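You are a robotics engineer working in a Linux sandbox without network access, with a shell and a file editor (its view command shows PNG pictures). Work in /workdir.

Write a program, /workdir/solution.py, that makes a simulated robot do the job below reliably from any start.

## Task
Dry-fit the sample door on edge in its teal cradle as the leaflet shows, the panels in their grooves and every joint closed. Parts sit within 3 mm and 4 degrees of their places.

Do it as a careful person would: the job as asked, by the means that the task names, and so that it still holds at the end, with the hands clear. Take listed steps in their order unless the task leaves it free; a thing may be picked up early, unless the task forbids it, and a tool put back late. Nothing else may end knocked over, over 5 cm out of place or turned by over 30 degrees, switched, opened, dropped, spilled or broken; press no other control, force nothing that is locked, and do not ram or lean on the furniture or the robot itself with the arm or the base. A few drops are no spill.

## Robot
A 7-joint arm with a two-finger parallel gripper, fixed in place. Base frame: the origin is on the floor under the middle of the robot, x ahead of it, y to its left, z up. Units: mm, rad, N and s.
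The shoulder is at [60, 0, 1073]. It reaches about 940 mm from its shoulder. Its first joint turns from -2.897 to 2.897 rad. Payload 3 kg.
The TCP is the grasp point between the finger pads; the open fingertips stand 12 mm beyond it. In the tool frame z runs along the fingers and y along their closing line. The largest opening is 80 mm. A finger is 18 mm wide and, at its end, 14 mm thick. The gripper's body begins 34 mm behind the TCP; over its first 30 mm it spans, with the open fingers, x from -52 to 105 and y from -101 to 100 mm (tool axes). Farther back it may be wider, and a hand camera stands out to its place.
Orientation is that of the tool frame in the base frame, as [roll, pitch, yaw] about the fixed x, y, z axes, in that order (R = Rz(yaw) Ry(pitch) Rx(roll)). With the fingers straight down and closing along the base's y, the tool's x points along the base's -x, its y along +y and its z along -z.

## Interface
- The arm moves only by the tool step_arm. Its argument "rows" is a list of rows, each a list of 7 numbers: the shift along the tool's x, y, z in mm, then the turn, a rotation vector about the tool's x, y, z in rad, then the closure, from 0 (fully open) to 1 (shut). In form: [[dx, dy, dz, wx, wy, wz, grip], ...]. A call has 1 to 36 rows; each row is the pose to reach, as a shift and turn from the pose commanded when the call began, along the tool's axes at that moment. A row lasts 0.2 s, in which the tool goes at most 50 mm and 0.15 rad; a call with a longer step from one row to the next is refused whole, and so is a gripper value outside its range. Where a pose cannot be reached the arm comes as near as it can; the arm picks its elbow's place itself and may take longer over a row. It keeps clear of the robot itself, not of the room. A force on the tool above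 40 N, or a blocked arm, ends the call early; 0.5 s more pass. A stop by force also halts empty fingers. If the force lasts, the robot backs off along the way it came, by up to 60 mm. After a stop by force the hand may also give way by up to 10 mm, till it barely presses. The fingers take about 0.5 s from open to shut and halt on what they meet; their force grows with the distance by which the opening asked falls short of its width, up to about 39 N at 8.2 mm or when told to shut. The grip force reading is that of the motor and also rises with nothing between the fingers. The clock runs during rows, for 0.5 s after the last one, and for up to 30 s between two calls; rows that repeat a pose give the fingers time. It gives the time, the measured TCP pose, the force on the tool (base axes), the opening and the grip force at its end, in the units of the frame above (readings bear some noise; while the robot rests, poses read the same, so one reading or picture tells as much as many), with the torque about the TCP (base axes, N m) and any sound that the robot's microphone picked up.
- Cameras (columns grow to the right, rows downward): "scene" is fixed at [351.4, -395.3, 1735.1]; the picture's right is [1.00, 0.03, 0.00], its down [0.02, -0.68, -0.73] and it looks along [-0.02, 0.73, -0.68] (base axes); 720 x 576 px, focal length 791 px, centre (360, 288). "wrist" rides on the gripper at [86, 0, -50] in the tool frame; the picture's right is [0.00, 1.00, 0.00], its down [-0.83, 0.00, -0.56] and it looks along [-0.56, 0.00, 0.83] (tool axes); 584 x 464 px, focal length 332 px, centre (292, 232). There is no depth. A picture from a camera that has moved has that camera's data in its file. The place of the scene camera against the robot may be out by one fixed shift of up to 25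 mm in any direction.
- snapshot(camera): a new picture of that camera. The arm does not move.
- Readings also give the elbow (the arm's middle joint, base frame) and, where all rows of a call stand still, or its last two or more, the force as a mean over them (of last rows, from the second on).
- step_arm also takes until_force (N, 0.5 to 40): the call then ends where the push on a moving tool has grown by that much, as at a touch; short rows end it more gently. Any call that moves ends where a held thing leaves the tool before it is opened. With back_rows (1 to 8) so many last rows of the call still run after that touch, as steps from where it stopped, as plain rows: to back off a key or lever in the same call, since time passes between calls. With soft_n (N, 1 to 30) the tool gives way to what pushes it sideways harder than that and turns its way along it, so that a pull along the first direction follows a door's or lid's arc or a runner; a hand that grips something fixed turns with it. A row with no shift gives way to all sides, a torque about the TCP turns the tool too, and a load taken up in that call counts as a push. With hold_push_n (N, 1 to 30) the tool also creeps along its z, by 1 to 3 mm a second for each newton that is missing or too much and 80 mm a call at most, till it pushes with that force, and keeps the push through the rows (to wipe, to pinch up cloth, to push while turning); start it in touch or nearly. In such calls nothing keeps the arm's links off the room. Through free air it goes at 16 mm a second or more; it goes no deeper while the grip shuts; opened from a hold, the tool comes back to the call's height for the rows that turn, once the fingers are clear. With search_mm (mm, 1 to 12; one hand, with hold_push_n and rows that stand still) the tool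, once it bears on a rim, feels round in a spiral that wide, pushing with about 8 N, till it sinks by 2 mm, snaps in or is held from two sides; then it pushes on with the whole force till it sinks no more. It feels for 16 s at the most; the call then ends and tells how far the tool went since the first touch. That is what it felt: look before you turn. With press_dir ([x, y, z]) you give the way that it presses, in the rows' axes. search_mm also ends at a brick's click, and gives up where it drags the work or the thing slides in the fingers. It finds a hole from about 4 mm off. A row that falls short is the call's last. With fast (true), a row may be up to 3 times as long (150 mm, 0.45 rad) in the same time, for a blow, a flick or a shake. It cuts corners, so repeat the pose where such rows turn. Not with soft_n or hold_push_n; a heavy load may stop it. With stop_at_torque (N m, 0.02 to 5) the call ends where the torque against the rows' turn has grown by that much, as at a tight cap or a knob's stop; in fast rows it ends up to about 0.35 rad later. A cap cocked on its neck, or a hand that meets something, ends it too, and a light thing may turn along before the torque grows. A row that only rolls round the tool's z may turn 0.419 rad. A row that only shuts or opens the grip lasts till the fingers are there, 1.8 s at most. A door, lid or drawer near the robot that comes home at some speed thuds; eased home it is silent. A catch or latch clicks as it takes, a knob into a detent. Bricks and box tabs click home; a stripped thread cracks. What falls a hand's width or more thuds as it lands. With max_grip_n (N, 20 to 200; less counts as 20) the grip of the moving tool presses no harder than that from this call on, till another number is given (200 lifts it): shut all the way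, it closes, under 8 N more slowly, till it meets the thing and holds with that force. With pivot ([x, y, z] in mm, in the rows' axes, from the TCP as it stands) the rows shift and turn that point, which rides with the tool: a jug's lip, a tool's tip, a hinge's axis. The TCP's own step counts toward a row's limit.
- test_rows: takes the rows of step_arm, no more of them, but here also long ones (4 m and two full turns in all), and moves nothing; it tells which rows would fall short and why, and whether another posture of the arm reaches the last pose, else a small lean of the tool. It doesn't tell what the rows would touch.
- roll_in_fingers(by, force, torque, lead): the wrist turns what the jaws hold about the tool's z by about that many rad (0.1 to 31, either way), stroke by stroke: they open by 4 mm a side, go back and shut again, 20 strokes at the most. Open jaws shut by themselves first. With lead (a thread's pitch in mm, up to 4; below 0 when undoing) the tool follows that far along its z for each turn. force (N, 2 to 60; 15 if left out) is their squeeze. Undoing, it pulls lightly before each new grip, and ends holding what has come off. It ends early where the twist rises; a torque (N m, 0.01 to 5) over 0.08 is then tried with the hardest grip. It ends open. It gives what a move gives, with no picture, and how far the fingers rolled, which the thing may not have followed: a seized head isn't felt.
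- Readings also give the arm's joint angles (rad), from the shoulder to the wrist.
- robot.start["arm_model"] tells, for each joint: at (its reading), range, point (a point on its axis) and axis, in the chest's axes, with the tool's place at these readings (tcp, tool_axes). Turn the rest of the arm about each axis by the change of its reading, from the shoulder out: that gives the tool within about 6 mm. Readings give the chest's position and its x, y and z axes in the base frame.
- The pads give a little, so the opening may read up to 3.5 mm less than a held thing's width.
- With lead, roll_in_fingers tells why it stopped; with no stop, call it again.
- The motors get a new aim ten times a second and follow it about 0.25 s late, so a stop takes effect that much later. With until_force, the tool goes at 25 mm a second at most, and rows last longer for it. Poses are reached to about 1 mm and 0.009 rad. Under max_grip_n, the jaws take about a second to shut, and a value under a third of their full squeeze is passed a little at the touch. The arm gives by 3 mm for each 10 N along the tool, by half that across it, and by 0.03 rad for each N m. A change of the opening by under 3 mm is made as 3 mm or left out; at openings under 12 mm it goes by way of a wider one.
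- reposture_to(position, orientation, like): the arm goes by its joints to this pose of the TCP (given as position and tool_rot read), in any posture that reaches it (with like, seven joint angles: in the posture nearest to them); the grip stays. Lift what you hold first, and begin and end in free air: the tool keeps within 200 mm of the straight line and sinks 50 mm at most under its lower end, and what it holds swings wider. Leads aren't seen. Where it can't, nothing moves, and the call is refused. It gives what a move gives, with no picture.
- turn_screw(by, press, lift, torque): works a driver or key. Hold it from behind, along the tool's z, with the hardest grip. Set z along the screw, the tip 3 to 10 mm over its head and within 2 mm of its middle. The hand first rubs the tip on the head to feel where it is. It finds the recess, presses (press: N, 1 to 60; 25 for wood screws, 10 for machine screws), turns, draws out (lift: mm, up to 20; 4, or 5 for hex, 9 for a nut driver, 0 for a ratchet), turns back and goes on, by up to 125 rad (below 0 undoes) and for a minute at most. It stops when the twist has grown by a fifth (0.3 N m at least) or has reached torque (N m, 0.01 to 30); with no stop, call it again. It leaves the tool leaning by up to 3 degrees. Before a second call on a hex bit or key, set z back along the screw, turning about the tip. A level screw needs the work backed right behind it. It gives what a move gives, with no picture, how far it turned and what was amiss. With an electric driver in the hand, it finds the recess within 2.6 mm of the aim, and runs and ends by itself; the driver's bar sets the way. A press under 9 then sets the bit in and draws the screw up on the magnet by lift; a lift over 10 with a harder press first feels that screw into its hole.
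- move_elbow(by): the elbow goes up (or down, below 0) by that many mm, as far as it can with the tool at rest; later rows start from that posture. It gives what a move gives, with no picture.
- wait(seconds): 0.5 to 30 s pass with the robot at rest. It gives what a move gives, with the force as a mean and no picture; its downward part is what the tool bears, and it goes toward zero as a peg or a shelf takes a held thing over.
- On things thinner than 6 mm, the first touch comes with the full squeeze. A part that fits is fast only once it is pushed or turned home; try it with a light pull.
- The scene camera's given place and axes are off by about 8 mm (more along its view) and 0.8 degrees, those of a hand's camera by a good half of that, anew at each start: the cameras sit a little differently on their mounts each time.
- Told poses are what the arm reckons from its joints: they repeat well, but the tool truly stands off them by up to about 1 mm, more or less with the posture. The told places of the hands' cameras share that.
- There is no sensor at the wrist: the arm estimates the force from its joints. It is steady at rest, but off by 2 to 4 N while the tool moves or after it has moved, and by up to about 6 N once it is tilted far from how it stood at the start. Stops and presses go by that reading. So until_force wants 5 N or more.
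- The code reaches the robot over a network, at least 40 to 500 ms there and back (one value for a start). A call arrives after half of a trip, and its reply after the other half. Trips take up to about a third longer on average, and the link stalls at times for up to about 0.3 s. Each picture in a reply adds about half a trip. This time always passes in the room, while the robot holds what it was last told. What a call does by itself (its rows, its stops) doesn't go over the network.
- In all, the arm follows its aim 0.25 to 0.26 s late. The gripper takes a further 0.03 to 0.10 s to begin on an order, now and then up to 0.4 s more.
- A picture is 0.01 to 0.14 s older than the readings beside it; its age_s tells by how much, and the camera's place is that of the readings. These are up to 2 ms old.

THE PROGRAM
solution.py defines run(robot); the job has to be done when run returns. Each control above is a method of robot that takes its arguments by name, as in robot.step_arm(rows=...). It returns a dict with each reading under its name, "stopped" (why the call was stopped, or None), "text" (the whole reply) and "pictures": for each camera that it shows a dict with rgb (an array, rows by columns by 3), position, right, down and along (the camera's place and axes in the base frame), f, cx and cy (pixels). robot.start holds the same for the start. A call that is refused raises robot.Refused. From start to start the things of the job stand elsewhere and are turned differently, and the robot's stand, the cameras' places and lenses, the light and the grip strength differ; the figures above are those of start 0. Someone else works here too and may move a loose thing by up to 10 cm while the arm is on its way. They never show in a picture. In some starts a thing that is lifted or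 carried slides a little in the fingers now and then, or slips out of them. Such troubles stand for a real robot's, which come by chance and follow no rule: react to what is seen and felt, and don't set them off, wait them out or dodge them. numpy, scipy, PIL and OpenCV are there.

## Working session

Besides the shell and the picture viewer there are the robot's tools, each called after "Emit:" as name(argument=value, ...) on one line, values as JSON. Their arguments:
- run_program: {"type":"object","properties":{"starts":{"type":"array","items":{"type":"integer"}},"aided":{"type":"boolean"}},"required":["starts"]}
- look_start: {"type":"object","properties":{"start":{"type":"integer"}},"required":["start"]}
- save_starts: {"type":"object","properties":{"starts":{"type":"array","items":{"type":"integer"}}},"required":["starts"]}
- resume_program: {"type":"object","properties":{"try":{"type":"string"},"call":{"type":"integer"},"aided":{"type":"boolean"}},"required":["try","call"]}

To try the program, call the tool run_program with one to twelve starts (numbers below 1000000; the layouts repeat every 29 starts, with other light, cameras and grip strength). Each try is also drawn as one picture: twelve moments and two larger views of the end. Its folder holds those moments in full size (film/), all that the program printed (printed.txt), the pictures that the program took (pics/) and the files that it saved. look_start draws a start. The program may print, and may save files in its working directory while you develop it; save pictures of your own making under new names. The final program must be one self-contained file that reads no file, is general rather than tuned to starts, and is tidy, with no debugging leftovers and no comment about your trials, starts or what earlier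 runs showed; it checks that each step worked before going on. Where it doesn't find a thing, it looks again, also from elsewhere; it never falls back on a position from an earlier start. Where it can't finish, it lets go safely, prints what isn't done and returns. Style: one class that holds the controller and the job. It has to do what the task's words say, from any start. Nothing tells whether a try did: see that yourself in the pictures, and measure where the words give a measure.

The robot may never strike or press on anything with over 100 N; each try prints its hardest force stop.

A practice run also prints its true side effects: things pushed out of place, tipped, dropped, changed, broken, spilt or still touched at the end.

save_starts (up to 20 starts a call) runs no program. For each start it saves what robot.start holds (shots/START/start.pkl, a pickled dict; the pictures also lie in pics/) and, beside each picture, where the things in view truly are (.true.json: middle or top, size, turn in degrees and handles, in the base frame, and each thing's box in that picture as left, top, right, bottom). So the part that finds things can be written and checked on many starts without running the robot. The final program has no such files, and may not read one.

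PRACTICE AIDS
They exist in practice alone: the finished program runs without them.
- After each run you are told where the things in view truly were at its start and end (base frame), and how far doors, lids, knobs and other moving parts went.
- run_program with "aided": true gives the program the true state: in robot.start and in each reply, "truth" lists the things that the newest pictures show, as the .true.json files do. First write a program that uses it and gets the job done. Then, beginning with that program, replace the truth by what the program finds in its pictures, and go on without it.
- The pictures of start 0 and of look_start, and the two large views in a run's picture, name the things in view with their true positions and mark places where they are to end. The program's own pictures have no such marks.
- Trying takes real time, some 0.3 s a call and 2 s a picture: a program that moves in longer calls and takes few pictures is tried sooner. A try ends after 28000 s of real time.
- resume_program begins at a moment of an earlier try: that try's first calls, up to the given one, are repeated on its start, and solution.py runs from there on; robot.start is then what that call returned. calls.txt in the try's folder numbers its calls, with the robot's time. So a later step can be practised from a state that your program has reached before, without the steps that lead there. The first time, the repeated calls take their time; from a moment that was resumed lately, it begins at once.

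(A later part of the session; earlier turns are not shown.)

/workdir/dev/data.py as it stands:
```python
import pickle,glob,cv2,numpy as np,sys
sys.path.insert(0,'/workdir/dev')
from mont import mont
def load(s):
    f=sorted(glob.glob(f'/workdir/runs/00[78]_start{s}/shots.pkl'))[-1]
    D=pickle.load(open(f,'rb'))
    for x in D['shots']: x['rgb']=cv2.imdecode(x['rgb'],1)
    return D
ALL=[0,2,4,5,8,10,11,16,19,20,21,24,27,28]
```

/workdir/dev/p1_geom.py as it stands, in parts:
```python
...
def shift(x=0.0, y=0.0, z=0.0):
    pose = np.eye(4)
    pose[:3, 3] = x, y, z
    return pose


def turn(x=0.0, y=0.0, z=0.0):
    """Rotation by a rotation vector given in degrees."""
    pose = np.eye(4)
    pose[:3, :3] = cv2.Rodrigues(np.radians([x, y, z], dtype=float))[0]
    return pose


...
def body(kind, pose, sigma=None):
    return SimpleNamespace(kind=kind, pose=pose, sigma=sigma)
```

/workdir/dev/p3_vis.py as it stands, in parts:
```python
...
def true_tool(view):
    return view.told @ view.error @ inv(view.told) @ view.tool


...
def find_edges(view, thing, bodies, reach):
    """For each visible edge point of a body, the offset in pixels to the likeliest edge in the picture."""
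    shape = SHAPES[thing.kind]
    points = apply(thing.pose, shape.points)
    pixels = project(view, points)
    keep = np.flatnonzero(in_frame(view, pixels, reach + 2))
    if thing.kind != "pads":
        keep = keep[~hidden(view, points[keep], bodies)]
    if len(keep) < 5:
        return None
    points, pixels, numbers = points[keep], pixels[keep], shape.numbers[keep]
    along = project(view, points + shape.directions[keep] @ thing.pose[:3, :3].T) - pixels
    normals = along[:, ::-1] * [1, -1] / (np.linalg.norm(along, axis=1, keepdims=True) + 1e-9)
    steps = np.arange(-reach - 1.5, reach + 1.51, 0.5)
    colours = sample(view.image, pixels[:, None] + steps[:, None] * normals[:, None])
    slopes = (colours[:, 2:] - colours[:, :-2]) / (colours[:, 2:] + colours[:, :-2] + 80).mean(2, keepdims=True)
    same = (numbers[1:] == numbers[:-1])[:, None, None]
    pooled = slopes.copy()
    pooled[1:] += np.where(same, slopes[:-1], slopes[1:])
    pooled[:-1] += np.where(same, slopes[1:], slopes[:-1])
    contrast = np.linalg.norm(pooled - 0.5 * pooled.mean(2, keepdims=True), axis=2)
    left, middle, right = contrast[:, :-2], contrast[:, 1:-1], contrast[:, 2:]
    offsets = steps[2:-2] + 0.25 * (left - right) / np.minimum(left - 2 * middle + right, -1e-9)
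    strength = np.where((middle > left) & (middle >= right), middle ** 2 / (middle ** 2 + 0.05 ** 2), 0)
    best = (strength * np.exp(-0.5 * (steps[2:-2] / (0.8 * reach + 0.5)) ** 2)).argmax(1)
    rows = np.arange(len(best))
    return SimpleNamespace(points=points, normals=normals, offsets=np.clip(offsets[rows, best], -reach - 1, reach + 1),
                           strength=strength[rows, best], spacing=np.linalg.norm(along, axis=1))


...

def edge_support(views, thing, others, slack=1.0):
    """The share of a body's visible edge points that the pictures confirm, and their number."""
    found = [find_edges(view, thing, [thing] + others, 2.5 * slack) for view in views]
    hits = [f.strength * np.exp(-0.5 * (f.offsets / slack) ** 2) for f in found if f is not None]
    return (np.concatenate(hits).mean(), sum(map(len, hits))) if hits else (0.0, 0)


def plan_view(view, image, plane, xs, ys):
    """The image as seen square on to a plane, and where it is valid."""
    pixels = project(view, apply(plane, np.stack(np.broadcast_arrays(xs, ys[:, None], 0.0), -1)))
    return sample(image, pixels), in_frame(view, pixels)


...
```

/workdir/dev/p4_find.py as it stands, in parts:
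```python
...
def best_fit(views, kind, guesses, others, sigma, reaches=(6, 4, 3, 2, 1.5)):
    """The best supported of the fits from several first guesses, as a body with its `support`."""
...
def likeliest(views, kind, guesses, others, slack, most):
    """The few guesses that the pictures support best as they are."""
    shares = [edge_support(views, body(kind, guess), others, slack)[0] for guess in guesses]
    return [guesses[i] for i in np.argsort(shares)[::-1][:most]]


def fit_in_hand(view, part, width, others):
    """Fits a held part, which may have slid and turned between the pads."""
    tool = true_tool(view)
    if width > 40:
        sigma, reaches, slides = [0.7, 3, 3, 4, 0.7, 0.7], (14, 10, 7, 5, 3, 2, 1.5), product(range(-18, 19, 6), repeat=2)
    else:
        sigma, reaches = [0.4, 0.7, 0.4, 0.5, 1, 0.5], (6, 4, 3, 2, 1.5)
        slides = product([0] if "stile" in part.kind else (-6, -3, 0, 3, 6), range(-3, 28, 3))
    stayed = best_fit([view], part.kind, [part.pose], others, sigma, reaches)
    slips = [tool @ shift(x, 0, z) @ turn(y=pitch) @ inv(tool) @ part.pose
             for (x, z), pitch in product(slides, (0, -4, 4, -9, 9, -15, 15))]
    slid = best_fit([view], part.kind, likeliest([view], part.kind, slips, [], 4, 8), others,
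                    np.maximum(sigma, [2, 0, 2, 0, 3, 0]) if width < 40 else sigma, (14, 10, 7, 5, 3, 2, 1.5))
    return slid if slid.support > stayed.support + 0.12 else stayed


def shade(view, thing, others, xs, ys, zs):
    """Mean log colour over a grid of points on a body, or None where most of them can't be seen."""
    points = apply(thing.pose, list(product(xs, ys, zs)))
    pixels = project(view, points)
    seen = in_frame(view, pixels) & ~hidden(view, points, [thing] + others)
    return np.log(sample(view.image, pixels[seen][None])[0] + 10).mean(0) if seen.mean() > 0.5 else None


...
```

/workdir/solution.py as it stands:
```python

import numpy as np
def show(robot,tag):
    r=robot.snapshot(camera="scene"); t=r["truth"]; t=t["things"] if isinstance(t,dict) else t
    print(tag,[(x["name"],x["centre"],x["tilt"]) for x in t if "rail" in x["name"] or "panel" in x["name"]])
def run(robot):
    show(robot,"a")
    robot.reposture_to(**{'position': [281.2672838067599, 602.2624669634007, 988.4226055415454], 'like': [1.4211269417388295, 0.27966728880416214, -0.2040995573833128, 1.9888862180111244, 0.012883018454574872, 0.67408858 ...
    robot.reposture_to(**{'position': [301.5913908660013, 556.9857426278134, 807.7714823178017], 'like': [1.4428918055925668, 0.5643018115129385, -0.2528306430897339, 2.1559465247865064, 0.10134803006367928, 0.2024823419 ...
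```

```bash
cd /workdir/dev && cat > t21.py <<'P'
from lib import *
H=pickle.load(open('cache/holds.pkl','rb'))
def sc(v,th,slack,p):
    f=find_edges(v,th,[th],2.5*slack); w=f.spacing**p
    return (f.strength*np.exp(-.5*(f.offsets/slack)**2)*w).sum()/w.sum()
for h in H:
    if h['width']>40 or 'stile' in h['kind']: continue
    v=h['view']; v.image=v.image.astype(np.float32); T=true_tool(v)
    a=best_fit([v],h['kind'],[T@h['gripped']],[],[0.4, 0.7, 0.4, 0.5, 1, 0.5], (6, 4, 3, 2, 1.5))
    print(h['run'][4:],h['i'],h['kind'][:3],*[np.array([100*sc(v,body(h['kind'],T@shift(z=z)@inv(T)@a.pose),1.5,p) for z in (-12,-8,-4,-2,-1,0,1,2,4,8,12)]).astype(int) for p in (0,1,2)])
P
python t21.py | head -30
```

```text
start6 94 end [75 71 70 72 77 83 74 68 62 63 59] [63 62 64 67 70 82 68 62 56 56 51] [51 53 59 61 64 81 63 56 50 49 44]
start6 97 end [74 71 71 71 76 83 77 71 64 64 61] [63 63 64 65 70 82 71 64 57 56 52] [51 55 58 61 65 82 66 57 52 49 44]
start6 115 pan [56 61 59 62 62 63 60 58 53 51 46] [52 56 56 61 59 63 55 51 44 38 31] [50 50 52 58 54 62 47 42 36 28 20]
start6 118 pan [68 71 69 71 71 73 69 66 61 58 53] [56 62 59 64 64 69 59 54 47 42 35] [48 53 53 56 57 65 49 43 34 29 22]
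start6 247 pan [70 75 68 71 71 72 68 66 62 61 55] [59 66 55 60 62 66 57 53 47 44 37] [54 59 46 51 55 63 46 40 35 32 23]
start6 250 pan [68 73 68 70 70 73 70 67 62 62 59] [54 60 55 60 60 68 59 53 48 44 40] [44 49 47 51 51 65 49 41 36 31 27]
start24 137 end [66 63 65 69 71 75 66 60 54 55 53] [57 55 60 65 66 76 61 56 50 50 49] [48 48 55 61 60 76 57 52 46 45 44]
start24 140 end [65 62 65 69 71 73 62 57 54 57 57] [58 56 60 65 66 74 58 54 49 53 52] [50 49 55 60 61 75 54 50 45 47 48]
start24 158 pan [52 57 57 60 61 62 58 55 50 47 46] [40 46 47 54 58 60 53 47 40 35 34] [28 34 35 47 54 57 45 37 28 25 23]
start24 161 pan [64 68 65 69 70 71 67 64 58 55 54] [45 52 52 59 60 64 55 51 43 38 38] [28 35 39 50 51 57 43 38 29 25 25]
start24 217 mid [66 61 63 67 71 76 68 63 55 56 56] [58 53 58 63 66 75 64 58 50 50 51] [50 46 55 59 61 75 59 54 46 45 45]
start8 106 end [87 87 82 81 83 85 77 74 71 73 68] [83 82 77 74 76 83 71 68 65 66 61] [76 76 71 67 70 82 66 62 59 57 54]
start8 109 end [87 87 82 79 80 87 79 75 71 72 67] [83 83 78 72 73 85 72 68 64 64 61] [78 77 73 66 66 84 66 61 58 56 53]
start8 127 pan [65 63 65 71 71 74 69 64 58 59 57] [49 50 51 62 64 74 61 52 44 44 41] [37 41 34 50 55 73 50 40 30 30 26]
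start8 130 pan [68 65 70 73 75 78 72 66 62 58 56] [48 46 54 61 66 75 61 52 46 41 38] [35 31 38 47 56 72 48 38 32 27 24]
start8 257 pan [65 62 71 74 71 72 72 64 58 57 54] [40 38 51 59 57 62 64 47 39 40 36] [25 20 33 45 46 53 60 35 26 30 22]
start8 260 pan [65 64 67 76 74 73 74 70 61 59 57] [39 40 44 58 59 60 67 59 43 40 37] [23 23 25 40 45 51 63 51 30 27 22]
start7 89 pan [56 66 65 67 65 65 62 58 55 56 49] [47 62 62 63 61 64 56 50 46 48 39] [38 53 56 56 54 61 47 39 37 41 29]
start7 92 pan [69 80 75 78 78 77 74 70 66 66 60] [50 67 63 67 67 70 62 56 50 52 43] [37 55 54 57 59 66 53 44 38 42 31]
start7 149 mid [70 71 70 76 82 86 75 68 62 62 63] [60 63 65 69 75 84 68 61 56 55 54] [51 57 61 63 68 83 62 54 52 47 47]
start26 116 end [84 79 76 79 83 89 79 73 68 68 66] [77 73 70 73 78 88 74 68 63 61 60] [68 66 66 69 73 88 69 62 57 53 53]
start26 119 end [83 78 76 79 83 86 77 72 67 66 65] [76 72 71 74 78 85 72 66 61 59 58] [67 65 66 69 72 86 68 61 55 53 52]
start26 137 pan [72 73 76 76 78 81 77 73 67 66 63] [60 61 69 69 71 78 69 63 55 51 48] [52 48 60 59 61 74 58 51 43 38 34]
start26 140 pan [73 78 79 79 81 83 79 75 69 68 65] [57 66 67 68 71 78 68 62 55 51 48] [45 55 57 59 61 73 57 49 43 36 35]
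start26 227 pan [74 79 76 77 78 79 76 72 67 64 62] [57 66 63 65 67 73 65 59 52 47 45] [46 56 51 55 57 68 56 48 40 34 32]
start26 230 pan [72 77 76 76 79 80 76 73 68 66 64] [55 63 64 66 69 74 64 60 53 48 45] [44 50 54 56 60 70 53 47 41 33 30]
```

```bash
cd /workdir/dev && cat t5.py data.py && cp p3_vis.py p3_old.txt && python - <<'P'
s=open('p3_vis.py').read()
def rep(a,b):
    global s
    assert s.count(a)==1,(s.count(a),a)
    s=s.replace(a,b)
a=s.index('def edge_support'); b=s.index('def plan_view')
s=s[:a]+'''def edge_support(views, thing, others, slack=1.0):
    """The share of a body's visible edges that the pictures confirm, the near ones counting more; and their points."""
    found = list(filter(None, (find_edges(view, thing, [thing] + others, 2.5 * slack) for view in views)))
    if not found:
        return 0.0, 0
    hits = np.concatenate([f.strength * np.exp(-0.5 * (f.offsets / slack) ** 2) for f in found])
    return np.average(hits, weights=np.concatenate([f.scale ** 2 + 1e-6 for f in found])), len(hits)


'''+s[b:]
rep('spacing=np.linalg.norm(along, axis=1)','scale=np.linalg.norm(along, axis=1)')
open('p3_vis.py','w').write(s)
s=open('p4_find.py').read()
a=s.index('def fit_in_hand'); b=s.index('def shade(')
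s=s[:a]+'''def fit_in_hand(view, part, width, others):
    """Fits a held part, which may have slid and turned between the pads."""
    tool, far = true_tool(view), (14, 10, 7, 5, 3, 2, 1.5)
    if width > 40:
        sigma, reaches, slides = [0.7, 3, 3, 4, 0.7, 0.7], far, product(range(-20, 21, 5), repeat=2)
    else:
        sigma, reaches = [0.4, 0.7, 0.4, 0.5, 1, 0.5], far[3:]
        slides = product([0] if "stile" in part.kind else (-5, 0, 5), range(-3, 28, 3))
    stayed = best_fit([view], part.kind, [part.pose], others, sigma, reaches)
    slips = [tool @ shift(x, 0, z) @ turn(y=pitch) @ inv(tool) @ part.pose
             for (x, z), pitch in product(slides, (0, -4, 4, -9, 9, -15, 15))]
    slid = best_fit([view], part.kind, likeliest([view], part.kind, slips, [], 4, 10), others, np.multiply(sigma, 2), far)
    if width < 40 and "stile" not in part.kind:
        starts = [tool @ shift(x, 0, z) @ turn(y=pitch) @ inv(tool) @ part.pose
                  for x, pitch, z in product((-3, 0, 3), (0, -4, 4, -9, 9), np.arange(-3, 28, 0.75))]
        slid = max(slid, best_fit([view], part.kind, likeliest([view], part.kind, starts, [], 1.5, 12), others, [1.5, .7, 1.5, .5, 2, .5], reaches), key=lambda t: t.support)
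    return slid if slid.support > stayed.support + 0.1 else stayed


'''+s[b:]
open('p4_find.py','w').write(s)
P
(python t20.py 0 > k1.txt & python t20.py 1 > k2.txt; wait); cat k1.txt k2.txt
```

```text
from lib import *
def tpose(t): return shift(*t[1])@turn(z=t[2])@turn(x=t[3])
out={}
for s in ALL:
    D,k,W=cviews(s); T=truth(D,k); t0=time.time()
    V=W[:5]
    F=find_parts(V,[KIT]); L=find_leaflet(V,[KIT]+F)
    o=''
    for b in F:
        t=min(T,key=lambda t:np.linalg.norm(t[1]-b.pose[:3,3])); e=inv(tpose(t))@b.pose
        ok=(t[0]==b.kind and (b.kind=='mid rail' or e[0,0]>0)) if 'rail' in b.kind else (t[3]==180)==(b.kind=='top stile')
        o+=f' {b.kind[:3]}{"" if ok else "!!!"} {b.support:.2f}/{np.linalg.norm(e[:3,3]):.1f}'
    l=[x for x in D['truth'] if 'leaflet' in x['name']]
    print(s,len(F),o,'| leaf',round(L.support,2),L.pose[:3,3],np.degrees(np.arctan2(L.pose[1,0],L.pose[0,0])).round(1),[(apply(inv(k),x['centre'])[:2]-[0,99],round(x['yaw']-np.degrees(np.arctan2(k[1,0],k[0,0])))) for x in l],round(time.time()-t0,1),flush=True)
    out[s]=(k,[(b.kind,b.pose) for b in F+[L]])
pickle.dump(out,open('cache/parts.pkl','wb'))
import pickle,glob,cv2,numpy as np,sys
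sys.path.insert(0,'/workdir/dev')
from mont import mont
def load(s):
    f=sorted(glob.glob(f'/workdir/runs/00[78]_start{s}/shots.pkl'))[-1]
    D=pickle.load(open(f,'rb'))
    for x in D['shots']: x['rgb']=cv2.imdecode(x['rgb'],1)
    return D
ALL=[0,2,4,5,8,10,11,16,19,20,21,24,27,28]
start6 42 stile19 0.91 [-0.1 15.7  0.4] | slip [-0.  2.  1.] 0.92 [1.2 0.4 0.4]
start6 118 panel6 0.62 [-0.4 -0.3  0.5] | slip [-0. 16. -4.] 0.67 [ 0.8 -1.9 -0.8]
start24 61  rail45 0.60 [-0.1  4.4 -0.2] | slip [-0. 13. -0.] 0.60 [0. 0. 0.]
start24 158 panel6 0.50 [-0.3 -0.2  0.5] | slip [-2.  8.  5.] 0.61 [ 1.5 -2.4 -0.6]
start8 43 stile19 0.95 [-0.  -2.3  0.1] | slip [-0.  7.  1.] 0.94 [-0.1 -0.2 -0.2]
start8 284 stile19 0.90 [-0.2 -2.4  0.8] | slip [ 0. 14.  1.] 0.90 [ 0.  -1.5 -1.3]
start7 89 panel6 0.55 [ 0.3 -0.2  0. ] | slip [-1. 14.  5.] 0.64 [ 0.8 -6.4 -4.4]
start26 46  rail45 0.63 [ 2.3  1.3 -2.2] | slip [-2. 11. -2.] 0.86 [ 13.9 -34.9  12.4]
start26 140 panel6 0.68 [ 0.3 -0.2  0.1] | slip [1. 3. 3.] 0.63 [-0.9 -3.2 -3.6]
stile19 9 min 0.77 [0.9  0.11 2.46 0.42 0.2  0.48 0.42 0.11 0.22]
 rail45 20 min 0.6 [0.78 0.54 0.69 0.32 0.76 1.78 0.7  0.05 0.63]
 rail19 6 min 0.65 [0.74 0.46 0.49 0.49 0.58 0.5  0.4  0.   1.09]
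panel6 8 min 0.5 [0.63 0.31 0.26 0.2  0.64 2.09 1.36 0.5  1.06]
start6 115 panel6 0.57 [-0.  -0.2  0.2] | slip [-1. 17.  0.] 0.61 [1.8 1.3 2.8]
start24 42  rail45 0.64 [-0.   2.9 -0.3] | slip [-1. 18.  1.] 0.68 [-0.   0.  -0.1]
start24 161 panel6 0.51 [-0.3 -0.2  0.7] | slip [-2.  8.  5.] 0.62 [ 1.6 -2.1 -0.2]
start24 247  rail45 0.57 [-0.7  0.1  0.4] | slip [-6. 14.  6.] 0.60 [8.1 4.6 0.8]
start8 62  rail45 0.59 [-0.3 -0.2 -0.7] | slip [1. 7. 1.] 0.63 [  1.3 -15.8 -13.7]
start8 257 panel6 0.61 [1.5 2.9 3. ] | slip [-1.  9.  5.] 0.54 [ 2.1 -8.9 -5.8]
start8 281 stile19 0.95 [-0.1 -2.5  0.4] | slip [ 0. 18.  3.] 0.96 [-0.2  0.2  0.2]
start7 92 panel6 0.61 [ 0.4 -0.2 -0. ] | slip [-1. 14.  5.] 0.70 [ 1.1 -2.5 -0.8]
start7 179  rail45 0.73 [-0.8  2.4  2. ] | slip [ 0. 17.  3.] 0.73 [ 0.1 -0.1  0. ]
stile19 8 min 0.77 [0.88 0.12 0.7  0.5  0.11 0.38 0.32 0.   0.23]
 rail45 22 min 0.57 [0.76 0.44 0.65 0.35 0.46 0.95 0.7  0.09 0.63]
 rail19 4 min 0.65 [0.77 0.38 0.29 0.31 0.27 0.3  0.34 0.   1.1 ]
panel6 8 min 0.51 [0.62 0.5  0.51 0.6  1.12 2.37 1.45 0.5  1.06]
```

```bash
cd /workdir/dev && ls -la && cat build.sh && wc -l p*.py tail.py && cat p0*.py p1_geom.py
```

```text
total 300
drwxr-xr-x 3 agent agent  4096 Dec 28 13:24 .
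drwxr-xr-x 8 agent agent  4096 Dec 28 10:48 ..
-rw-r--r-- 1 agent agent  2009 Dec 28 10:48 base.py
-rwxr-xr-x 1 agent agent   365 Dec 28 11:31 build.sh
drwxr-xr-x 2 agent agent  4096 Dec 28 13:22 cache
-rw-r--r-- 1 agent agent   243 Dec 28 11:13 cache.py
-rw-r--r-- 1 agent agent  1910 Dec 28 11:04 collect.py
-rw-r--r-- 1 agent agent   487 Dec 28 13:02 crop.py
-rw-r--r-- 1 agent agent   327 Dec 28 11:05 data.py
-rw-r--r-- 1 agent agent  1150 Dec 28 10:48 ex1.py
-rw-r--r-- 1 agent agent   911 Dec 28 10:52 ex2.py
-rw-r--r-- 1 agent agent   985 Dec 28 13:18 holds.py
-rw-r--r-- 1 agent agent  1004 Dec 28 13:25 k1.txt
-rw-r--r-- 1 agent agent  1007 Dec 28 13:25 k2.txt
-rw-r--r-- 1 agent agent  2840 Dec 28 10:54 kin.py
-rw-r--r-- 1 agent agent  1963 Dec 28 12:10 kinsim.py
-rw-r--r-- 1 agent agent  1813 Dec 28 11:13 lib.py
-rw-r--r-- 1 agent agent  5378 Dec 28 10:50 meas.py
-rw-r--r-- 1 agent agent  5522 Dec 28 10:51 meas2.py
-rw-r--r-- 1 agent agent   629 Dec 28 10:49 mont.py
-rw-r--r-- 1 agent agent 19680 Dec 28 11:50 old_p6.txt
-rw-r--r-- 1 agent agent  1200 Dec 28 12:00 ov.py
-rw-r--r-- 1 agent agent  6730 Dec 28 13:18 p1_geom.py
-rw-r--r-- 1 agent agent  6295 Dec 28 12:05 p2_arm.py
-rw-r--r-- 1 agent agent  9560 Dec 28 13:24 p3_old.txt
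-rw-r--r-- 1 agent agent  9657 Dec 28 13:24 p3_vis.py
-rw-r--r-- 1 agent agent 10441 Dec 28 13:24 p4_find.py
-rw-r--r-- 1 agent agent  3875 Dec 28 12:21 p5_grasp.py
-rw-r--r-- 1 agent agent 30919 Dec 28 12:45 p6_job.py
-rw-r--r-- 1 agent agent  2608 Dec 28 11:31 replay.py
-rw-r--r-- 1 agent agent  2349 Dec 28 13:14 slips.py
-rw-r--r-- 1 agent agent   774 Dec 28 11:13 t1.py
-rw-r--r-- 1 agent agent   516 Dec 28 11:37 t10.py
-rw-r--r-- 1 agent agent   249 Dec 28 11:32 t11.py
-rw-r--r-- 1 agent agent   957 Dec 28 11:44 t12.py
-rw-r--r-- 1 agent agent   570 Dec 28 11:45 t13.py
-rw-r--r-- 1 agent agent   418 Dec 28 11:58 t14.py
-rw-r--r-- 1 agent agent   260 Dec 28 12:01 t15.py
-rw-r--r-- 1 agent agent   962 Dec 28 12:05 t16.py
-rw-r--r-- 1 agent agent   904 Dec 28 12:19 t17.py
-rw-r--r-- 1 agent agent   957 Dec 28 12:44 t18.py
-rw-r--r-- 1 agent agent   993 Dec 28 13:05 t19.py
-rw-r--r-- 1 agent agent  1214 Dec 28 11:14 t2.py
-rw-r--r-- 1 agent agent  1205 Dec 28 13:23 t20.py
-rw-r--r-- 1 agent agent   632 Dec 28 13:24 t21.py
-rw-r--r-- 1 agent agent  2063 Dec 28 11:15 t3.py
-rw-r--r-- 1 agent agent   803 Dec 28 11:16 t4.py
-rw-r--r-- 1 agent agent   956 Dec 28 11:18 t5.py
-rw-r--r-- 1 agent agent  1208 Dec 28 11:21 t6.py
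-rw-r--r-- 1 agent agent  1235 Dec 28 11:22 t7.py
-rw-r--r-- 1 agent agent  1863 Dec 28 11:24 t8.py
-rw-r--r-- 1 agent agent  1157 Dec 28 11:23 t9.py
-rw-r--r-- 1 agent agent  1890 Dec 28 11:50 tail.py
-rw-r--r-- 1 agent agent  1207 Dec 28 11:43 tr.py
#!/bin/bash
cd /workdir/dev; python - <<'P'
import glob,ast,zlib,base64
s=''.join(open(f).read() for f in sorted(glob.glob('p[0-9]_*.py')))+open('tail.py').read()
ast.parse(s)
open('../solution.py','w').write(s+f"import zlib,base64\n_SRC=zlib.decompress(base64.b64decode({base64.b64encode(zlib.compress(s.encode()))!r})).decode()\n")
print(s.count('\n'),'lines')
P
  166 p1_geom.py
  120 p2_arm.py
  181 p3_vis.py
  184 p4_find.py
   70 p5_grasp.py
  606 p6_job.py
   43 tail.py
 1370 total
"""Dry-fits the sample door in its cradle, in the order of the leaflet.

Poses are 4x4 matrices in mm. The kit frame has its origin on the board under the middle of the
cradle, x along the door (to the right, seen from the robot), y away from the robot and z up.
The frames of the parts lie as the kit frame does when the part stands in the door.
"""
from functools import cache
from itertools import islice, product
from types import SimpleNamespace

import cv2
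import numpy as np
from scipy.sparse.csgraph import dijkstra
from scipy.spatial import ConvexHull
from scipy.spatial.transform import Rotation


# ---------------------------------------------------------------- poses

def shift(x=0.0, y=0.0, z=0.0):
    pose = np.eye(4)
    pose[:3, 3] = x, y, z
    return pose


def turn(x=0.0, y=0.0, z=0.0):
    """Rotation by a rotation vector given in degrees."""
    pose = np.eye(4)
    pose[:3, :3] = cv2.Rodrigues(np.radians([x, y, z], dtype=float))[0]
    return pose


def from_twist(twist):
    return shift(*twist[:3]) @ turn(*np.degrees(twist[3:]))


def to_twist(pose):
    return np.r_[pose[:3, 3], Rotation.from_matrix(pose[:3, :3]).as_rotvec()]


def inv(pose):
    return np.linalg.inv(pose)


def apply(pose, points):
    return np.asarray(points, float) @ pose[:3, :3].T + pose[:3, 3]


def apart(a, b):
    """Distance in mm and angle in degrees between two poses."""
    twist = to_twist(inv(a) @ b)
    return np.linalg.norm(twist[:3]), np.degrees(np.linalg.norm(twist[3:]))


# ---------------------------------------------------------------- shapes

def prism(outline, low, high, axis):
    """Corners and edges of an outline drawn out along an axis."""
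    n = len(outline)
    corners = np.array([np.insert(np.array(p, float), axis, t) for t in (low, high) for p in outline])
    pairs = [(k + i, k + (i + 1) % n) for k in (0, n) for i in range(n)] + [(i, i + n) for i in range(n)]
    return corners, corners[np.array(pairs)]


def block(x0, x1, y0, y1, z0, z1):
    return prism([(y0, z0), (y1, z0), (y1, z1), (y0, z1)], x0, x1, 0)


def tongue(x0, x1, heights):
    """Corners and edges of a 6 mm plate through these heights; at its tips it is chamfered."""
    rings = np.array([[(x1 - inset, y, z), (x0 + inset, y, z), (x0 + inset, -y, z), (x1 - inset, -y, z)]
                      for z in heights for inset, y in [(3, 1.8) if abs(z) > 62 else (0, 3)]], float)
    pairs = (rings[[0, -1]], np.roll(rings[[0, -1]], 1, 1)), (rings[:-1], rings[1:])
    return rings.reshape(-1, 3), np.concatenate([np.stack(pair, 2).reshape(-1, 2, 3) for pair in pairs])


def make_shape(prisms, spacing=3.0):
    """Points along the edges for fitting, hull planes for hiding and boxes for keeping clear."""
    points, directions, numbers = [], [], []
    for number, (a, b) in enumerate(np.concatenate([edges for _, edges in prisms])):
        length = np.linalg.norm(b - a)
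        n = int(min(length / spacing, 12 + length / (3 * spacing)))
        points += [a + (b - a) * (i + 0.5) / n for i in range(n)]
        directions += [(b - a) / length] * n
        numbers += [number] * n
    bounds = np.array([(corners.min(0), corners.max(0)) for corners, _ in prisms])
    return SimpleNamespace(
        points=np.array(points), directions=np.array(directions), numbers=np.array(numbers),
        corners=[corners for corners, _ in prisms],
        hulls=[np.unique(ConvexHull(corners).equations.round(5), axis=0) for corners, _ in prisms],
        box_poses=np.array([shift(*middle) for middle in bounds.mean(1)]),
        box_halves=(bounds[:, 1] - bounds[:, 0]) / 2)


def grooved_outline(low_groove, high_groove, mouth):
    """Section (width, thickness) of a stile or rail."""
    plain = [(22.5, -9.5), (22.5, 9.5)]
    grooved = [(22.5, -9.5), (22.5, -mouth), (12.5, -3.3), (12.5, 3.3), (22.5, mouth), (22.5, 9.5)]
    return (grooved if high_groove else plain) + [(-w, -t) for w, t in (grooved if low_groove else plain)]


def stile_shape(groove_up):
    return make_shape([prism([(t, w) for w, t in grooved_outline(not groove_up, groove_up, 4.45)], -160, 160, 0)], 2.0)


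def rail_shape(two_grooves):
    tenons = [tongue(-12.5 if two_grooves else -22.5, 12.5, end * np.array([55, 61.5, 64.5])) for end in (-1, 1)]
    return make_shape([prism(grooved_outline(two_grooves, True, 3.3), -55, 55, 2)] + tenons)


def slot(x, y, half_length, height):
    return [block(x - half_length, x + half_length, y + side * 3.3, y + side * 18, 0, height) for side in (-1, 1)]


def kit_shape():
    prisms = [block(-440, 440, -160, 160, -12, 0), block(-185, 185, -45, 45, 0, CRADLE_FLOOR)]
    for end in (-1, 1):
        prisms.append(prism([(end * 160.6, CRADLE_FLOOR), (end * 178, CRADLE_FLOOR), (end * 178, 90),
                             (end * 166.6, 90), (end * 160.6, 69)], -16, 16, 1))
        for side in (-1, 1):
            prisms.append(prism([(side * 10.2, CRADLE_FLOOR), (side * 24, CRADLE_FLOOR), (side * 24, 34),
                                 (side * 13, 34)], end * 95, end * 160, 0))
    for x, y in RAIL_HOLDERS:
        prisms += slot(x, y, 29.6, HOLDER_HEIGHT)
    for x, y in PANEL_STANDS:
        prisms += slot(x, y, 49.3, 33)
    return make_shape(prisms)


def finger_shape(gap):
    outlines = ([(0, 11), (14, 11), (14, -6), (0, -6)], [(8, -6), (15, -3), (26, -22), (26, -36), (18, -36), (18, -22)])
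    return make_shape([prism([(side * (gap / 2 + y), z) for y, z in outline], -9.5, 9.5, 0)
                       for side in (-1, 1) for outline in outlines])


def pad_shape():
    """The straight edges that the hand camera sees of the open fingers' dark pads."""
    right = np.array([[(8.65, 42, 9.5), (8.65, 48, 9.5)], [(8.65, 49.4, -4.6), (8.65, 49.4, 7.5)],
                      [(-8.65, 42, -5.65), (-8.65, 47.5, -5.65)], [(-7, 48.45, -5.65), (7, 48.45, -5.65)]])
    edges = np.concatenate([right, right * [1, -1, 1]])
    shape = make_shape([(edges.reshape(-1, 3), edges)], 0.6)
    shape.hulls = []
    return shape


CRADLE_FLOOR = 10.0
HOLDER_HEIGHT = 11.0
RAIL_HOLDERS = [(-270, -60), (-360, -60), (-270, 50)]
PANEL_STANDS = [(310, -60), (310, 50)]
SHAPES = {
    "kit": kit_shape(),
    "pads": pad_shape(),
    "table": make_shape([block(-900, 900, -300, 700, -60, -12)]),
    "leaflet": make_shape([block(-210, 210, 0, 1, 0, 305)]),
    "bottom stile": stile_shape(True),
    "top stile": stile_shape(False),
    "end rail": rail_shape(False),
    "mid rail": rail_shape(True),
    "rail": make_shape([block(-22.5, 22.5, -9.5, 9.5, -55, 55), block(-12.5, 12.5, -2.5, 2.5, -64, 64)]),
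    "panel": make_shape([tongue(-55.2, 55.2, (-64.5, -61.5, 61.5, 64.5))], 1.0),
}


def body(kind, pose, sigma=None):
    return SimpleNamespace(kind=kind, pose=pose, sigma=sigma)
cat: 'p0*.py': No such file or directory
```

```bash
cd /workdir/dev && cat p2_arm.py p3_vis.py
```

```text
# ---------------------------------------------------------------- kinematics

LEAST_ROOM = 0.1


def arm_model(start):
    model = start["arm_model"]
    chest = shift(*start["chest position"])
    chest[:3, :3] = np.array(start["chest axes"]).T
    tool = shift(*model["tcp"])
    tool[:3, :3] = Rotation.from_matrix(np.array(model["tool_axes"]).T).as_matrix()
    axes = np.array(model["axis"]) @ chest[:3, :3].T
    axes /= np.linalg.norm(axes, axis=1, keepdims=True)
    low, high = np.array(model["range"]).T
    return SimpleNamespace(at=np.array(model["at"]), low=low, high=high, points=apply(chest, model["point"]),
                           axes=axes, cross=np.array([np.cross(np.eye(3), a) for a in axes]), tool=chest @ tool)


def forward(arm, joints):
    """Tool poses, joint points and joint axes for rows of joint angles."""
    chain = np.tile(np.eye(4), (len(joints), 1, 1))
    points, axes = [], []
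    for j, cross in enumerate(arm.cross):
        points.append(chain[:, :3, :3] @ arm.points[j] + chain[:, :3, 3])
        axes.append(chain[:, :3, :3] @ arm.axes[j])
        angle = (joints[:, j] - arm.at[j])[:, None, None]
        chain[:, :3, :3] = chain[:, :3, :3] @ (np.eye(3) + np.sin(angle) * cross + (1 - np.cos(angle)) * cross @ cross)
        chain[:, :3, 3] = points[-1] - chain[:, :3, :3] @ arm.points[j]
    return chain @ arm.tool, np.stack(points, 1), np.stack(axes, 1)


def solve_joints(arm, poses, joints, steps=40, relax=0.3):
    """Damped least squares that also eases away from the joint limits; gives joints and which ones arrived."""
    for step in range(steps):
        tool, points, axes = forward(arm, joints)
        spin = Rotation.from_matrix(poses[..., :3, :3] @ tool[:, :3, :3].transpose(0, 2, 1)).as_rotvec()
        error = np.c_[(poses[..., :3, 3] - tool[:, :3, 3]) / 300, spin][..., None]
        jac_t = np.concatenate([np.cross(axes, tool[:, None, :3, 3] - points) / 300, axes], 2)
        jac = jac_t.transpose(0, 2, 1)
        ease = np.exp((arm.low - joints) / 0.25) - np.exp((joints - arm.high) / 0.25)
        ease[:, 2] -= 0.15 * joints[:, 2]
        ease[:, 4] -= 0.03 * joints[:, 4]
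        ease = ease[..., None] * relax * (step < steps - 8)
        change = (jac_t @ np.linalg.solve(jac @ jac_t + 1e-3 * np.eye(6), error - jac @ ease) + ease)[..., 0]
        change /= np.maximum(1, np.abs(change).max(1, keepdims=True) / 0.4)
        joints = np.clip(joints + change, arm.low, arm.high)
    return joints, np.linalg.norm(error[..., 0], axis=1) < 0.002


def joint_room(arm, joints):
    """The least distance to a joint limit or to the stretched elbow, in rad."""
    return np.minimum(np.minimum(joints - arm.low, arm.high - joints).min(-1), joints[..., 3] - 0.45)


def postures(arm, pose, near):
    """Elbow-up joint angles that reach the pose, the roomiest and closest to `near` first."""
    reach = pose[:3, 3] - arm.points[0]
    heading = np.arctan2(reach[1], reach[0])
    seeds = [near] + [[heading - 0.8 * swing, 0.5, swing, 1.8, twist, 0.8 - abs(twist) / 4, roll]
                      for swing, twist, roll in product((-1.0, 0.0, 1.0), (0.0, 2.2, -2.2), (-2.6, -0.8, 1.0))]
    joints, arrived = solve_joints(arm, pose, np.array(seeds))
    room = joint_room(arm, joints)
    heights = forward(arm, joints)[1][:, :, 2]
    elbow_up = (heights[:, 3] > (heights[:, 1] + heights[:, 5]) / 2 + 20) & (np.abs(joints[:, 2]) < 1.6)
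    cost = 0.06 * np.abs(joints - near).sum(1) - 3 * np.minimum(room, 0.5) + 0.1 * np.abs(joints[:, 4])
    return [joints[i] for i in np.argsort(cost) if arrived[i] and elbow_up[i] and room[i] > LEAST_ROOM]



# ---------------------------------------------------------------- keeping clear

def boxes(bounds):
    """Poses and half sizes of boxes given as (x0, x1, y0, y1, z0, z1)."""
    bounds = np.array(bounds, float).reshape(-1, 3, 2)
    return np.array([shift(*middle) for middle in bounds.mean(2)]), np.ptp(bounds, axis=2) / 2


def boxes_of(bodies):
    return (np.concatenate([b.pose @ SHAPES[b.kind].box_poses for b in bodies]),
            np.concatenate([SHAPES[b.kind].box_halves for b in bodies]))


def finger_boxes(gap):
    steps = [(0, 14, -6, 11.5), (4, 21, -14, -6), (8, 26, -36, -14)]
    return boxes([(-9, 9, side * (gap / 2 + y0), side * (gap / 2 + y1), z0, z1)
                  for side in (-1, 1) for y0, y1, z0, z1 in steps])


def hand_boxes():
    poses, halves = boxes([(-21, 21, -101, 101, -50, -34), (-26, 26, -101, 101, -70, -50),
                           (-31, 31, -102, 102, -108, -70), (-52, -28, -17, 17, -84, -44),
                           (30, 90, -13, 13, -105, -70), (-65, 65, -65, 65, -230, -108)])
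    return np.concatenate([poses, [shift(91, 0, -66) @ turn(y=-34)]]), np.concatenate([halves, [[14, 14, 14]]])


def clearance(poses, moving, fixed):
    """For each pose of a set of moving boxes, their least gap to the fixed boxes (below 0: overlap)."""
    (own, a), (others, b) = moving, fixed
    relative = inv(others) @ (np.reshape(poses, (-1, 1, 4, 4)) @ own)[:, :, None]
    rot, t = relative[..., :3, :3], relative[..., :3, 3:]
    size, a, b = np.abs(rot), a[:, None, None, :], b[:, :, None]
    faces = np.maximum(np.abs(t[..., 0]) - b[..., 0] - (size * a).sum(-1),
                       np.abs((rot * t).sum(-2)) - a[..., 0, :] - (size * b).sum(-2))
    one, two = [1, 2, 0], [2, 0, 1]
    edges = (np.abs(t[..., two, :] * rot[..., one, :] - t[..., one, :] * rot[..., two, :])
             - b[..., one, :] * size[..., two, :] - b[..., two, :] * size[..., one, :]
             - a[..., one] * size[..., two] - a[..., two] * size[..., one]) / np.sqrt(np.maximum(1 - rot ** 2, 1e-4))
    return np.maximum(faces.max(-1), np.where(size < 0.999, edges, -np.inf).max((-1, -2))).min((1, 2))


def gap_between(bodies, others):
    return clearance(np.eye(4), boxes_of(bodies), boxes_of(others))[0]


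def link_clearance(points, fixed):
    """The same for the forearm and the wrist, given the joint points of each posture."""
    balls = np.stack([points[:, 3], (points[:, 3] + points[:, 5]) / 2, points[:, 5], points[:, 6]], 1)
    local = np.einsum("mij,nkj->nkmi", inv(fixed[0])[:, :3], np.dstack([balls, np.ones(balls.shape[:2])]))
    return np.linalg.norm(np.maximum(np.abs(local) - fixed[1], 0), axis=-1).min((1, 2)) - 70

# ---------------------------------------------------------------- pictures

FIXED = [1e-3] * 6
ARM_SIGMA = [0.7, 0.7, 0.7, 0.1, 0.1, 0.1]
MOUNT_SIGMA = [8, 8, 8, 0.45, 0.45, 0.45]
KIT = body("kit", np.eye(4), FIXED)


def make_view(picture, frame, tool=None, gap=80.0, mount=np.eye(4)):
    """A picture with its camera, in the given frame; with the tool's pose, the fingers count as hiding things."""
    told = shift(*picture["position"])
    axes = np.array([picture["right"], picture["down"], picture["along"]]).T
    told[:3, :3] = Rotation.from_matrix(axes).as_matrix()
    told = inv(frame) @ told
    return SimpleNamespace(
        image=cv2.GaussianBlur(picture["rgb"].astype(np.float32), (0, 0), 0.6), focal=picture["f"],
        centre=np.array([picture["cx"], picture["cy"]]) - 0.5, told=told, error=np.eye(4), mount=mount,
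        camera=told @ mount, tool=tool, fingers=None if tool is None else finger_shape(gap), tints=None)


def true_tool(view):
    return view.told @ view.error @ inv(view.told) @ view.tool


def project(view, points):
    local = apply(inv(view.camera), points)
    return local[..., :2] / np.maximum(local[..., 2:], 1.0) * view.focal + view.centre


def in_frame(view, pixels, border=3):
    return ((pixels > border) & (pixels < 2 * view.centre - border)).all(-1)


def sample(image, pixels):
    return cv2.remap(image, pixels.astype(np.float32), None, cv2.INTER_LINEAR, borderMode=cv2.BORDER_REPLICATE)


def hidden(view, points, bodies):
    """Which of the points lie behind a body or a finger."""
    covered = np.zeros(len(points), bool)
    solids = [(SHAPES[b.kind], b.pose, 0.2) for b in bodies]
    if view.fingers:
        solids.append((view.fingers, true_tool(view), -1.5))
    for shape, pose, shrink in solids:
        eye = apply(inv(pose), view.camera[:3, 3])
        rays = (points - view.camera[:3, 3]) @ pose[:3, :3]
        for planes in shape.hulls:
            slope = planes[:, :3] @ rays.T + 1e-9
            crossing = -(planes[:, :3] @ eye + planes[:, 3] + shrink)[:, None] / slope
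            enter = np.where(slope < 0, crossing, 0).max(0)
            covered |= np.maximum(enter, 0) < np.where(slope > 0, crossing, 1).min(0).clip(None, 1)
    return covered


def find_edges(view, thing, bodies, reach):
    """For each visible edge point of a body, the offset in pixels to the likeliest edge in the picture."""
    shape = SHAPES[thing.kind]
    points = apply(thing.pose, shape.points)
    pixels = project(view, points)
    keep = np.flatnonzero(in_frame(view, pixels, reach + 2))
    if thing.kind != "pads":
        keep = keep[~hidden(view, points[keep], bodies)]
    if len(keep) < 5:
        return None
    points, pixels, numbers = points[keep], pixels[keep], shape.numbers[keep]
    along = project(view, points + shape.directions[keep] @ thing.pose[:3, :3].T) - pixels
    normals = along[:, ::-1] * [1, -1] / (np.linalg.norm(along, axis=1, keepdims=True) + 1e-9)
    steps = np.arange(-reach - 1.5, reach + 1.51, 0.5)
    colours = sample(view.image, pixels[:, None] + steps[:, None] * normals[:, None])
    slopes = (colours[:, 2:] - colours[:, :-2]) / (colours[:, 2:] + colours[:, :-2] + 80).mean(2, keepdims=True)
    same = (numbers[1:] == numbers[:-1])[:, None, None]
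    pooled = slopes.copy()
    pooled[1:] += np.where(same, slopes[:-1], slopes[1:])
    pooled[:-1] += np.where(same, slopes[1:], slopes[:-1])
    contrast = np.linalg.norm(pooled - 0.5 * pooled.mean(2, keepdims=True), axis=2)
    left, middle, right = contrast[:, :-2], contrast[:, 1:-1], contrast[:, 2:]
    offsets = steps[2:-2] + 0.25 * (left - right) / np.minimum(left - 2 * middle + right, -1e-9)
    strength = np.where((middle > left) & (middle >= right), middle ** 2 / (middle ** 2 + 0.05 ** 2), 0)
    best = (strength * np.exp(-0.5 * (steps[2:-2] / (0.8 * reach + 0.5)) ** 2)).argmax(1)
    rows = np.arange(len(best))
    return SimpleNamespace(points=points, normals=normals, offsets=np.clip(offsets[rows, best], -reach - 1, reach + 1),
                           strength=strength[rows, best], scale=np.linalg.norm(along, axis=1))


def fit(views, things, others, reaches, settle=False, mounting=False):
    """Moves the things until their edges lie on those of the pictures.

    Each thing carries `sigma`, how far it may shift (mm) and turn (degrees) along its own axes.
    With `settle` each view's `error` (of the told arm pose) is fitted too, with `mounting` their common `mount`.
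    """
    sigma = np.array([t.sigma for t in things] + [ARM_SIGMA if settle else FIXED] * len(views)
                     + [MOUNT_SIGMA if mounting else FIXED], float)
    sigma[:, 3:] = np.radians(sigma[:, 3:])
    prior = 1 / sigma.ravel() ** 2
    anchors = [inv(t.pose) for t in things]
    for reach in reaches:
        rows, matches = [], []
        for k, view in enumerate(views):
            for i, thing in enumerate(things + ([body("pads", true_tool(view))] if mounting else [])):
                found = find_edges(view, thing, things + others, reach)
                if found is None:
                    continue
                local = apply(inv(view.camera), found.points)
                pull = np.c_[found.normals, -(found.normals * local[:, :2]).sum(1) / local[:, 2]]
                pull *= view.focal / local[:, 2:]
                jac = np.zeros((len(pull), len(sigma), 6))
                jac[:, -1] = -np.c_[pull, np.cross(local, pull)]
                if i < len(things):
                    pull = pull @ view.camera[:3, :3].T @ thing.pose[:3, :3]
                    jac[:, i] = np.c_[pull, np.cross(apply(inv(thing.pose), found.points), pull)]
                    jac[:, len(things) + k] = jac[:, -1]
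                rows.append(jac.reshape(len(pull), -1))
                matches.append((found.offsets, found.strength))
        if not rows:
            return
        jac, (offsets, strength) = np.concatenate(rows), np.hstack(matches)
        drift = np.concatenate([to_twist(a @ t.pose) for a, t in zip(anchors, things)]
                               + [to_twist(v.error) * settle for v in views] + [to_twist(views[0].mount) * mounting])
        step = np.zeros(len(prior))
        for scale in np.array([0.6, 0.4, 0.3, 0.25]) * reach:
            weights = 0.1 * strength / (1 + ((offsets - jac @ step) / scale) ** 2) / min(scale, 0.6) ** 2
            step = np.linalg.solve(jac.T * weights @ jac + np.diag(prior), jac.T @ (weights * offsets) - prior * drift)
        changes = [from_twist(twist) for twist in step.reshape(-1, 6)]
        for thing, change in zip(things, changes):
            thing.pose = thing.pose @ change
        for view, change in zip(views, changes[len(things):]):
            if settle or mounting:
                view.error, view.mount = view.error @ change, view.mount @ changes[-1]
                view.camera = view.told @ view.error @ view.mount


def edge_support(views, thing, others, slack=1.0):
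    """The share of a body's visible edges that the pictures confirm, the near ones counting more; and their points."""
    found = list(filter(None, (find_edges(view, thing, [thing] + others, 2.5 * slack) for view in views)))
    if not found:
        return 0.0, 0
    hits = np.concatenate([f.strength * np.exp(-0.5 * (f.offsets / slack) ** 2) for f in found])
    return np.average(hits, weights=np.concatenate([f.scale ** 2 + 1e-6 for f in found])), len(hits)


def plan_view(view, image, plane, xs, ys):
    """The image as seen square on to a plane, and where it is valid."""
    pixels = project(view, apply(plane, np.stack(np.broadcast_arrays(xs, ys[:, None], 0.0), -1)))
    return sample(image, pixels), in_frame(view, pixels)


def find_cradle(view, shoulder, height):
    """Score and rough kit pose of the teal bar that best matches the cradle's base."""
    red, green, blue = np.log(view.image + 8).transpose(2, 0, 1)
    tint = (green + blue) / 2 - red
    tint -= np.clip(np.percentile(tint, 75), -0.1, 0.1)
    teal = np.clip((tint - 0.12) / 0.15, 0, 1) * np.clip((0.25 - np.abs(green - blue)) / 0.1, 0, 1)
    xs, ys = np.arange(-700, 701, 5.0), np.arange(250, 951, 5.0)
    best = (-1.0, None)
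    for angle in range(-180, 0, 3):
        plane = shift(shoulder[0], shoulder[1], height) @ turn(z=angle)
        seen, valid = plan_view(view, teal.astype(np.float32), plane @ shift(z=CRADLE_FLOOR), xs, ys)
        inner, outer = (cv2.boxFilter(seen * valid, -1, size, normalize=False) for size in ((73, 17), (93, 37)))
        score = inner / (73 * 17) - 1.5 * (outer - inner) / (93 * 37 - 73 * 17)
        row, column = np.unravel_index(score.argmax(), score.shape)
        if score[row, column] > best[0]:
            best = (score[row, column], plane @ shift(xs[column], ys[row]))
    return best


def mount_from_pads(views):
    """A first guess of the hand camera's mounting error, from where the open fingers' pads show."""
    grey = np.log(np.mean([view.image.mean(2) for view in views], 0) + 20)
    points = SHAPES["pads"].points[::2]
    inward = np.sign(points[:, 1:2]) * [0, 44.5, 0] + [5, 0, -3] - points
    inward *= 1.3 / np.linalg.norm(inward, axis=1, keepdims=True)
    shifts = np.array(list(product(np.arange(-18, 18.1), np.arange(-18, 18.1), np.arange(-24, 24.1, 2))))
    view = views[0]
    levels = []
    for side in (points - inward, points + inward):
        local = apply(inv(view.told) @ view.tool, side)[:, None] - shifts
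        pixels = local[..., :2] / local[..., 2:] * view.focal + view.centre
        levels.append(np.hstack([sample(grey, part) for part in np.array_split(pixels, 2, 1)]))
    return shift(*shifts[np.tanh(2 * (levels[0] - levels[1])).mean(0).argmax()])
```

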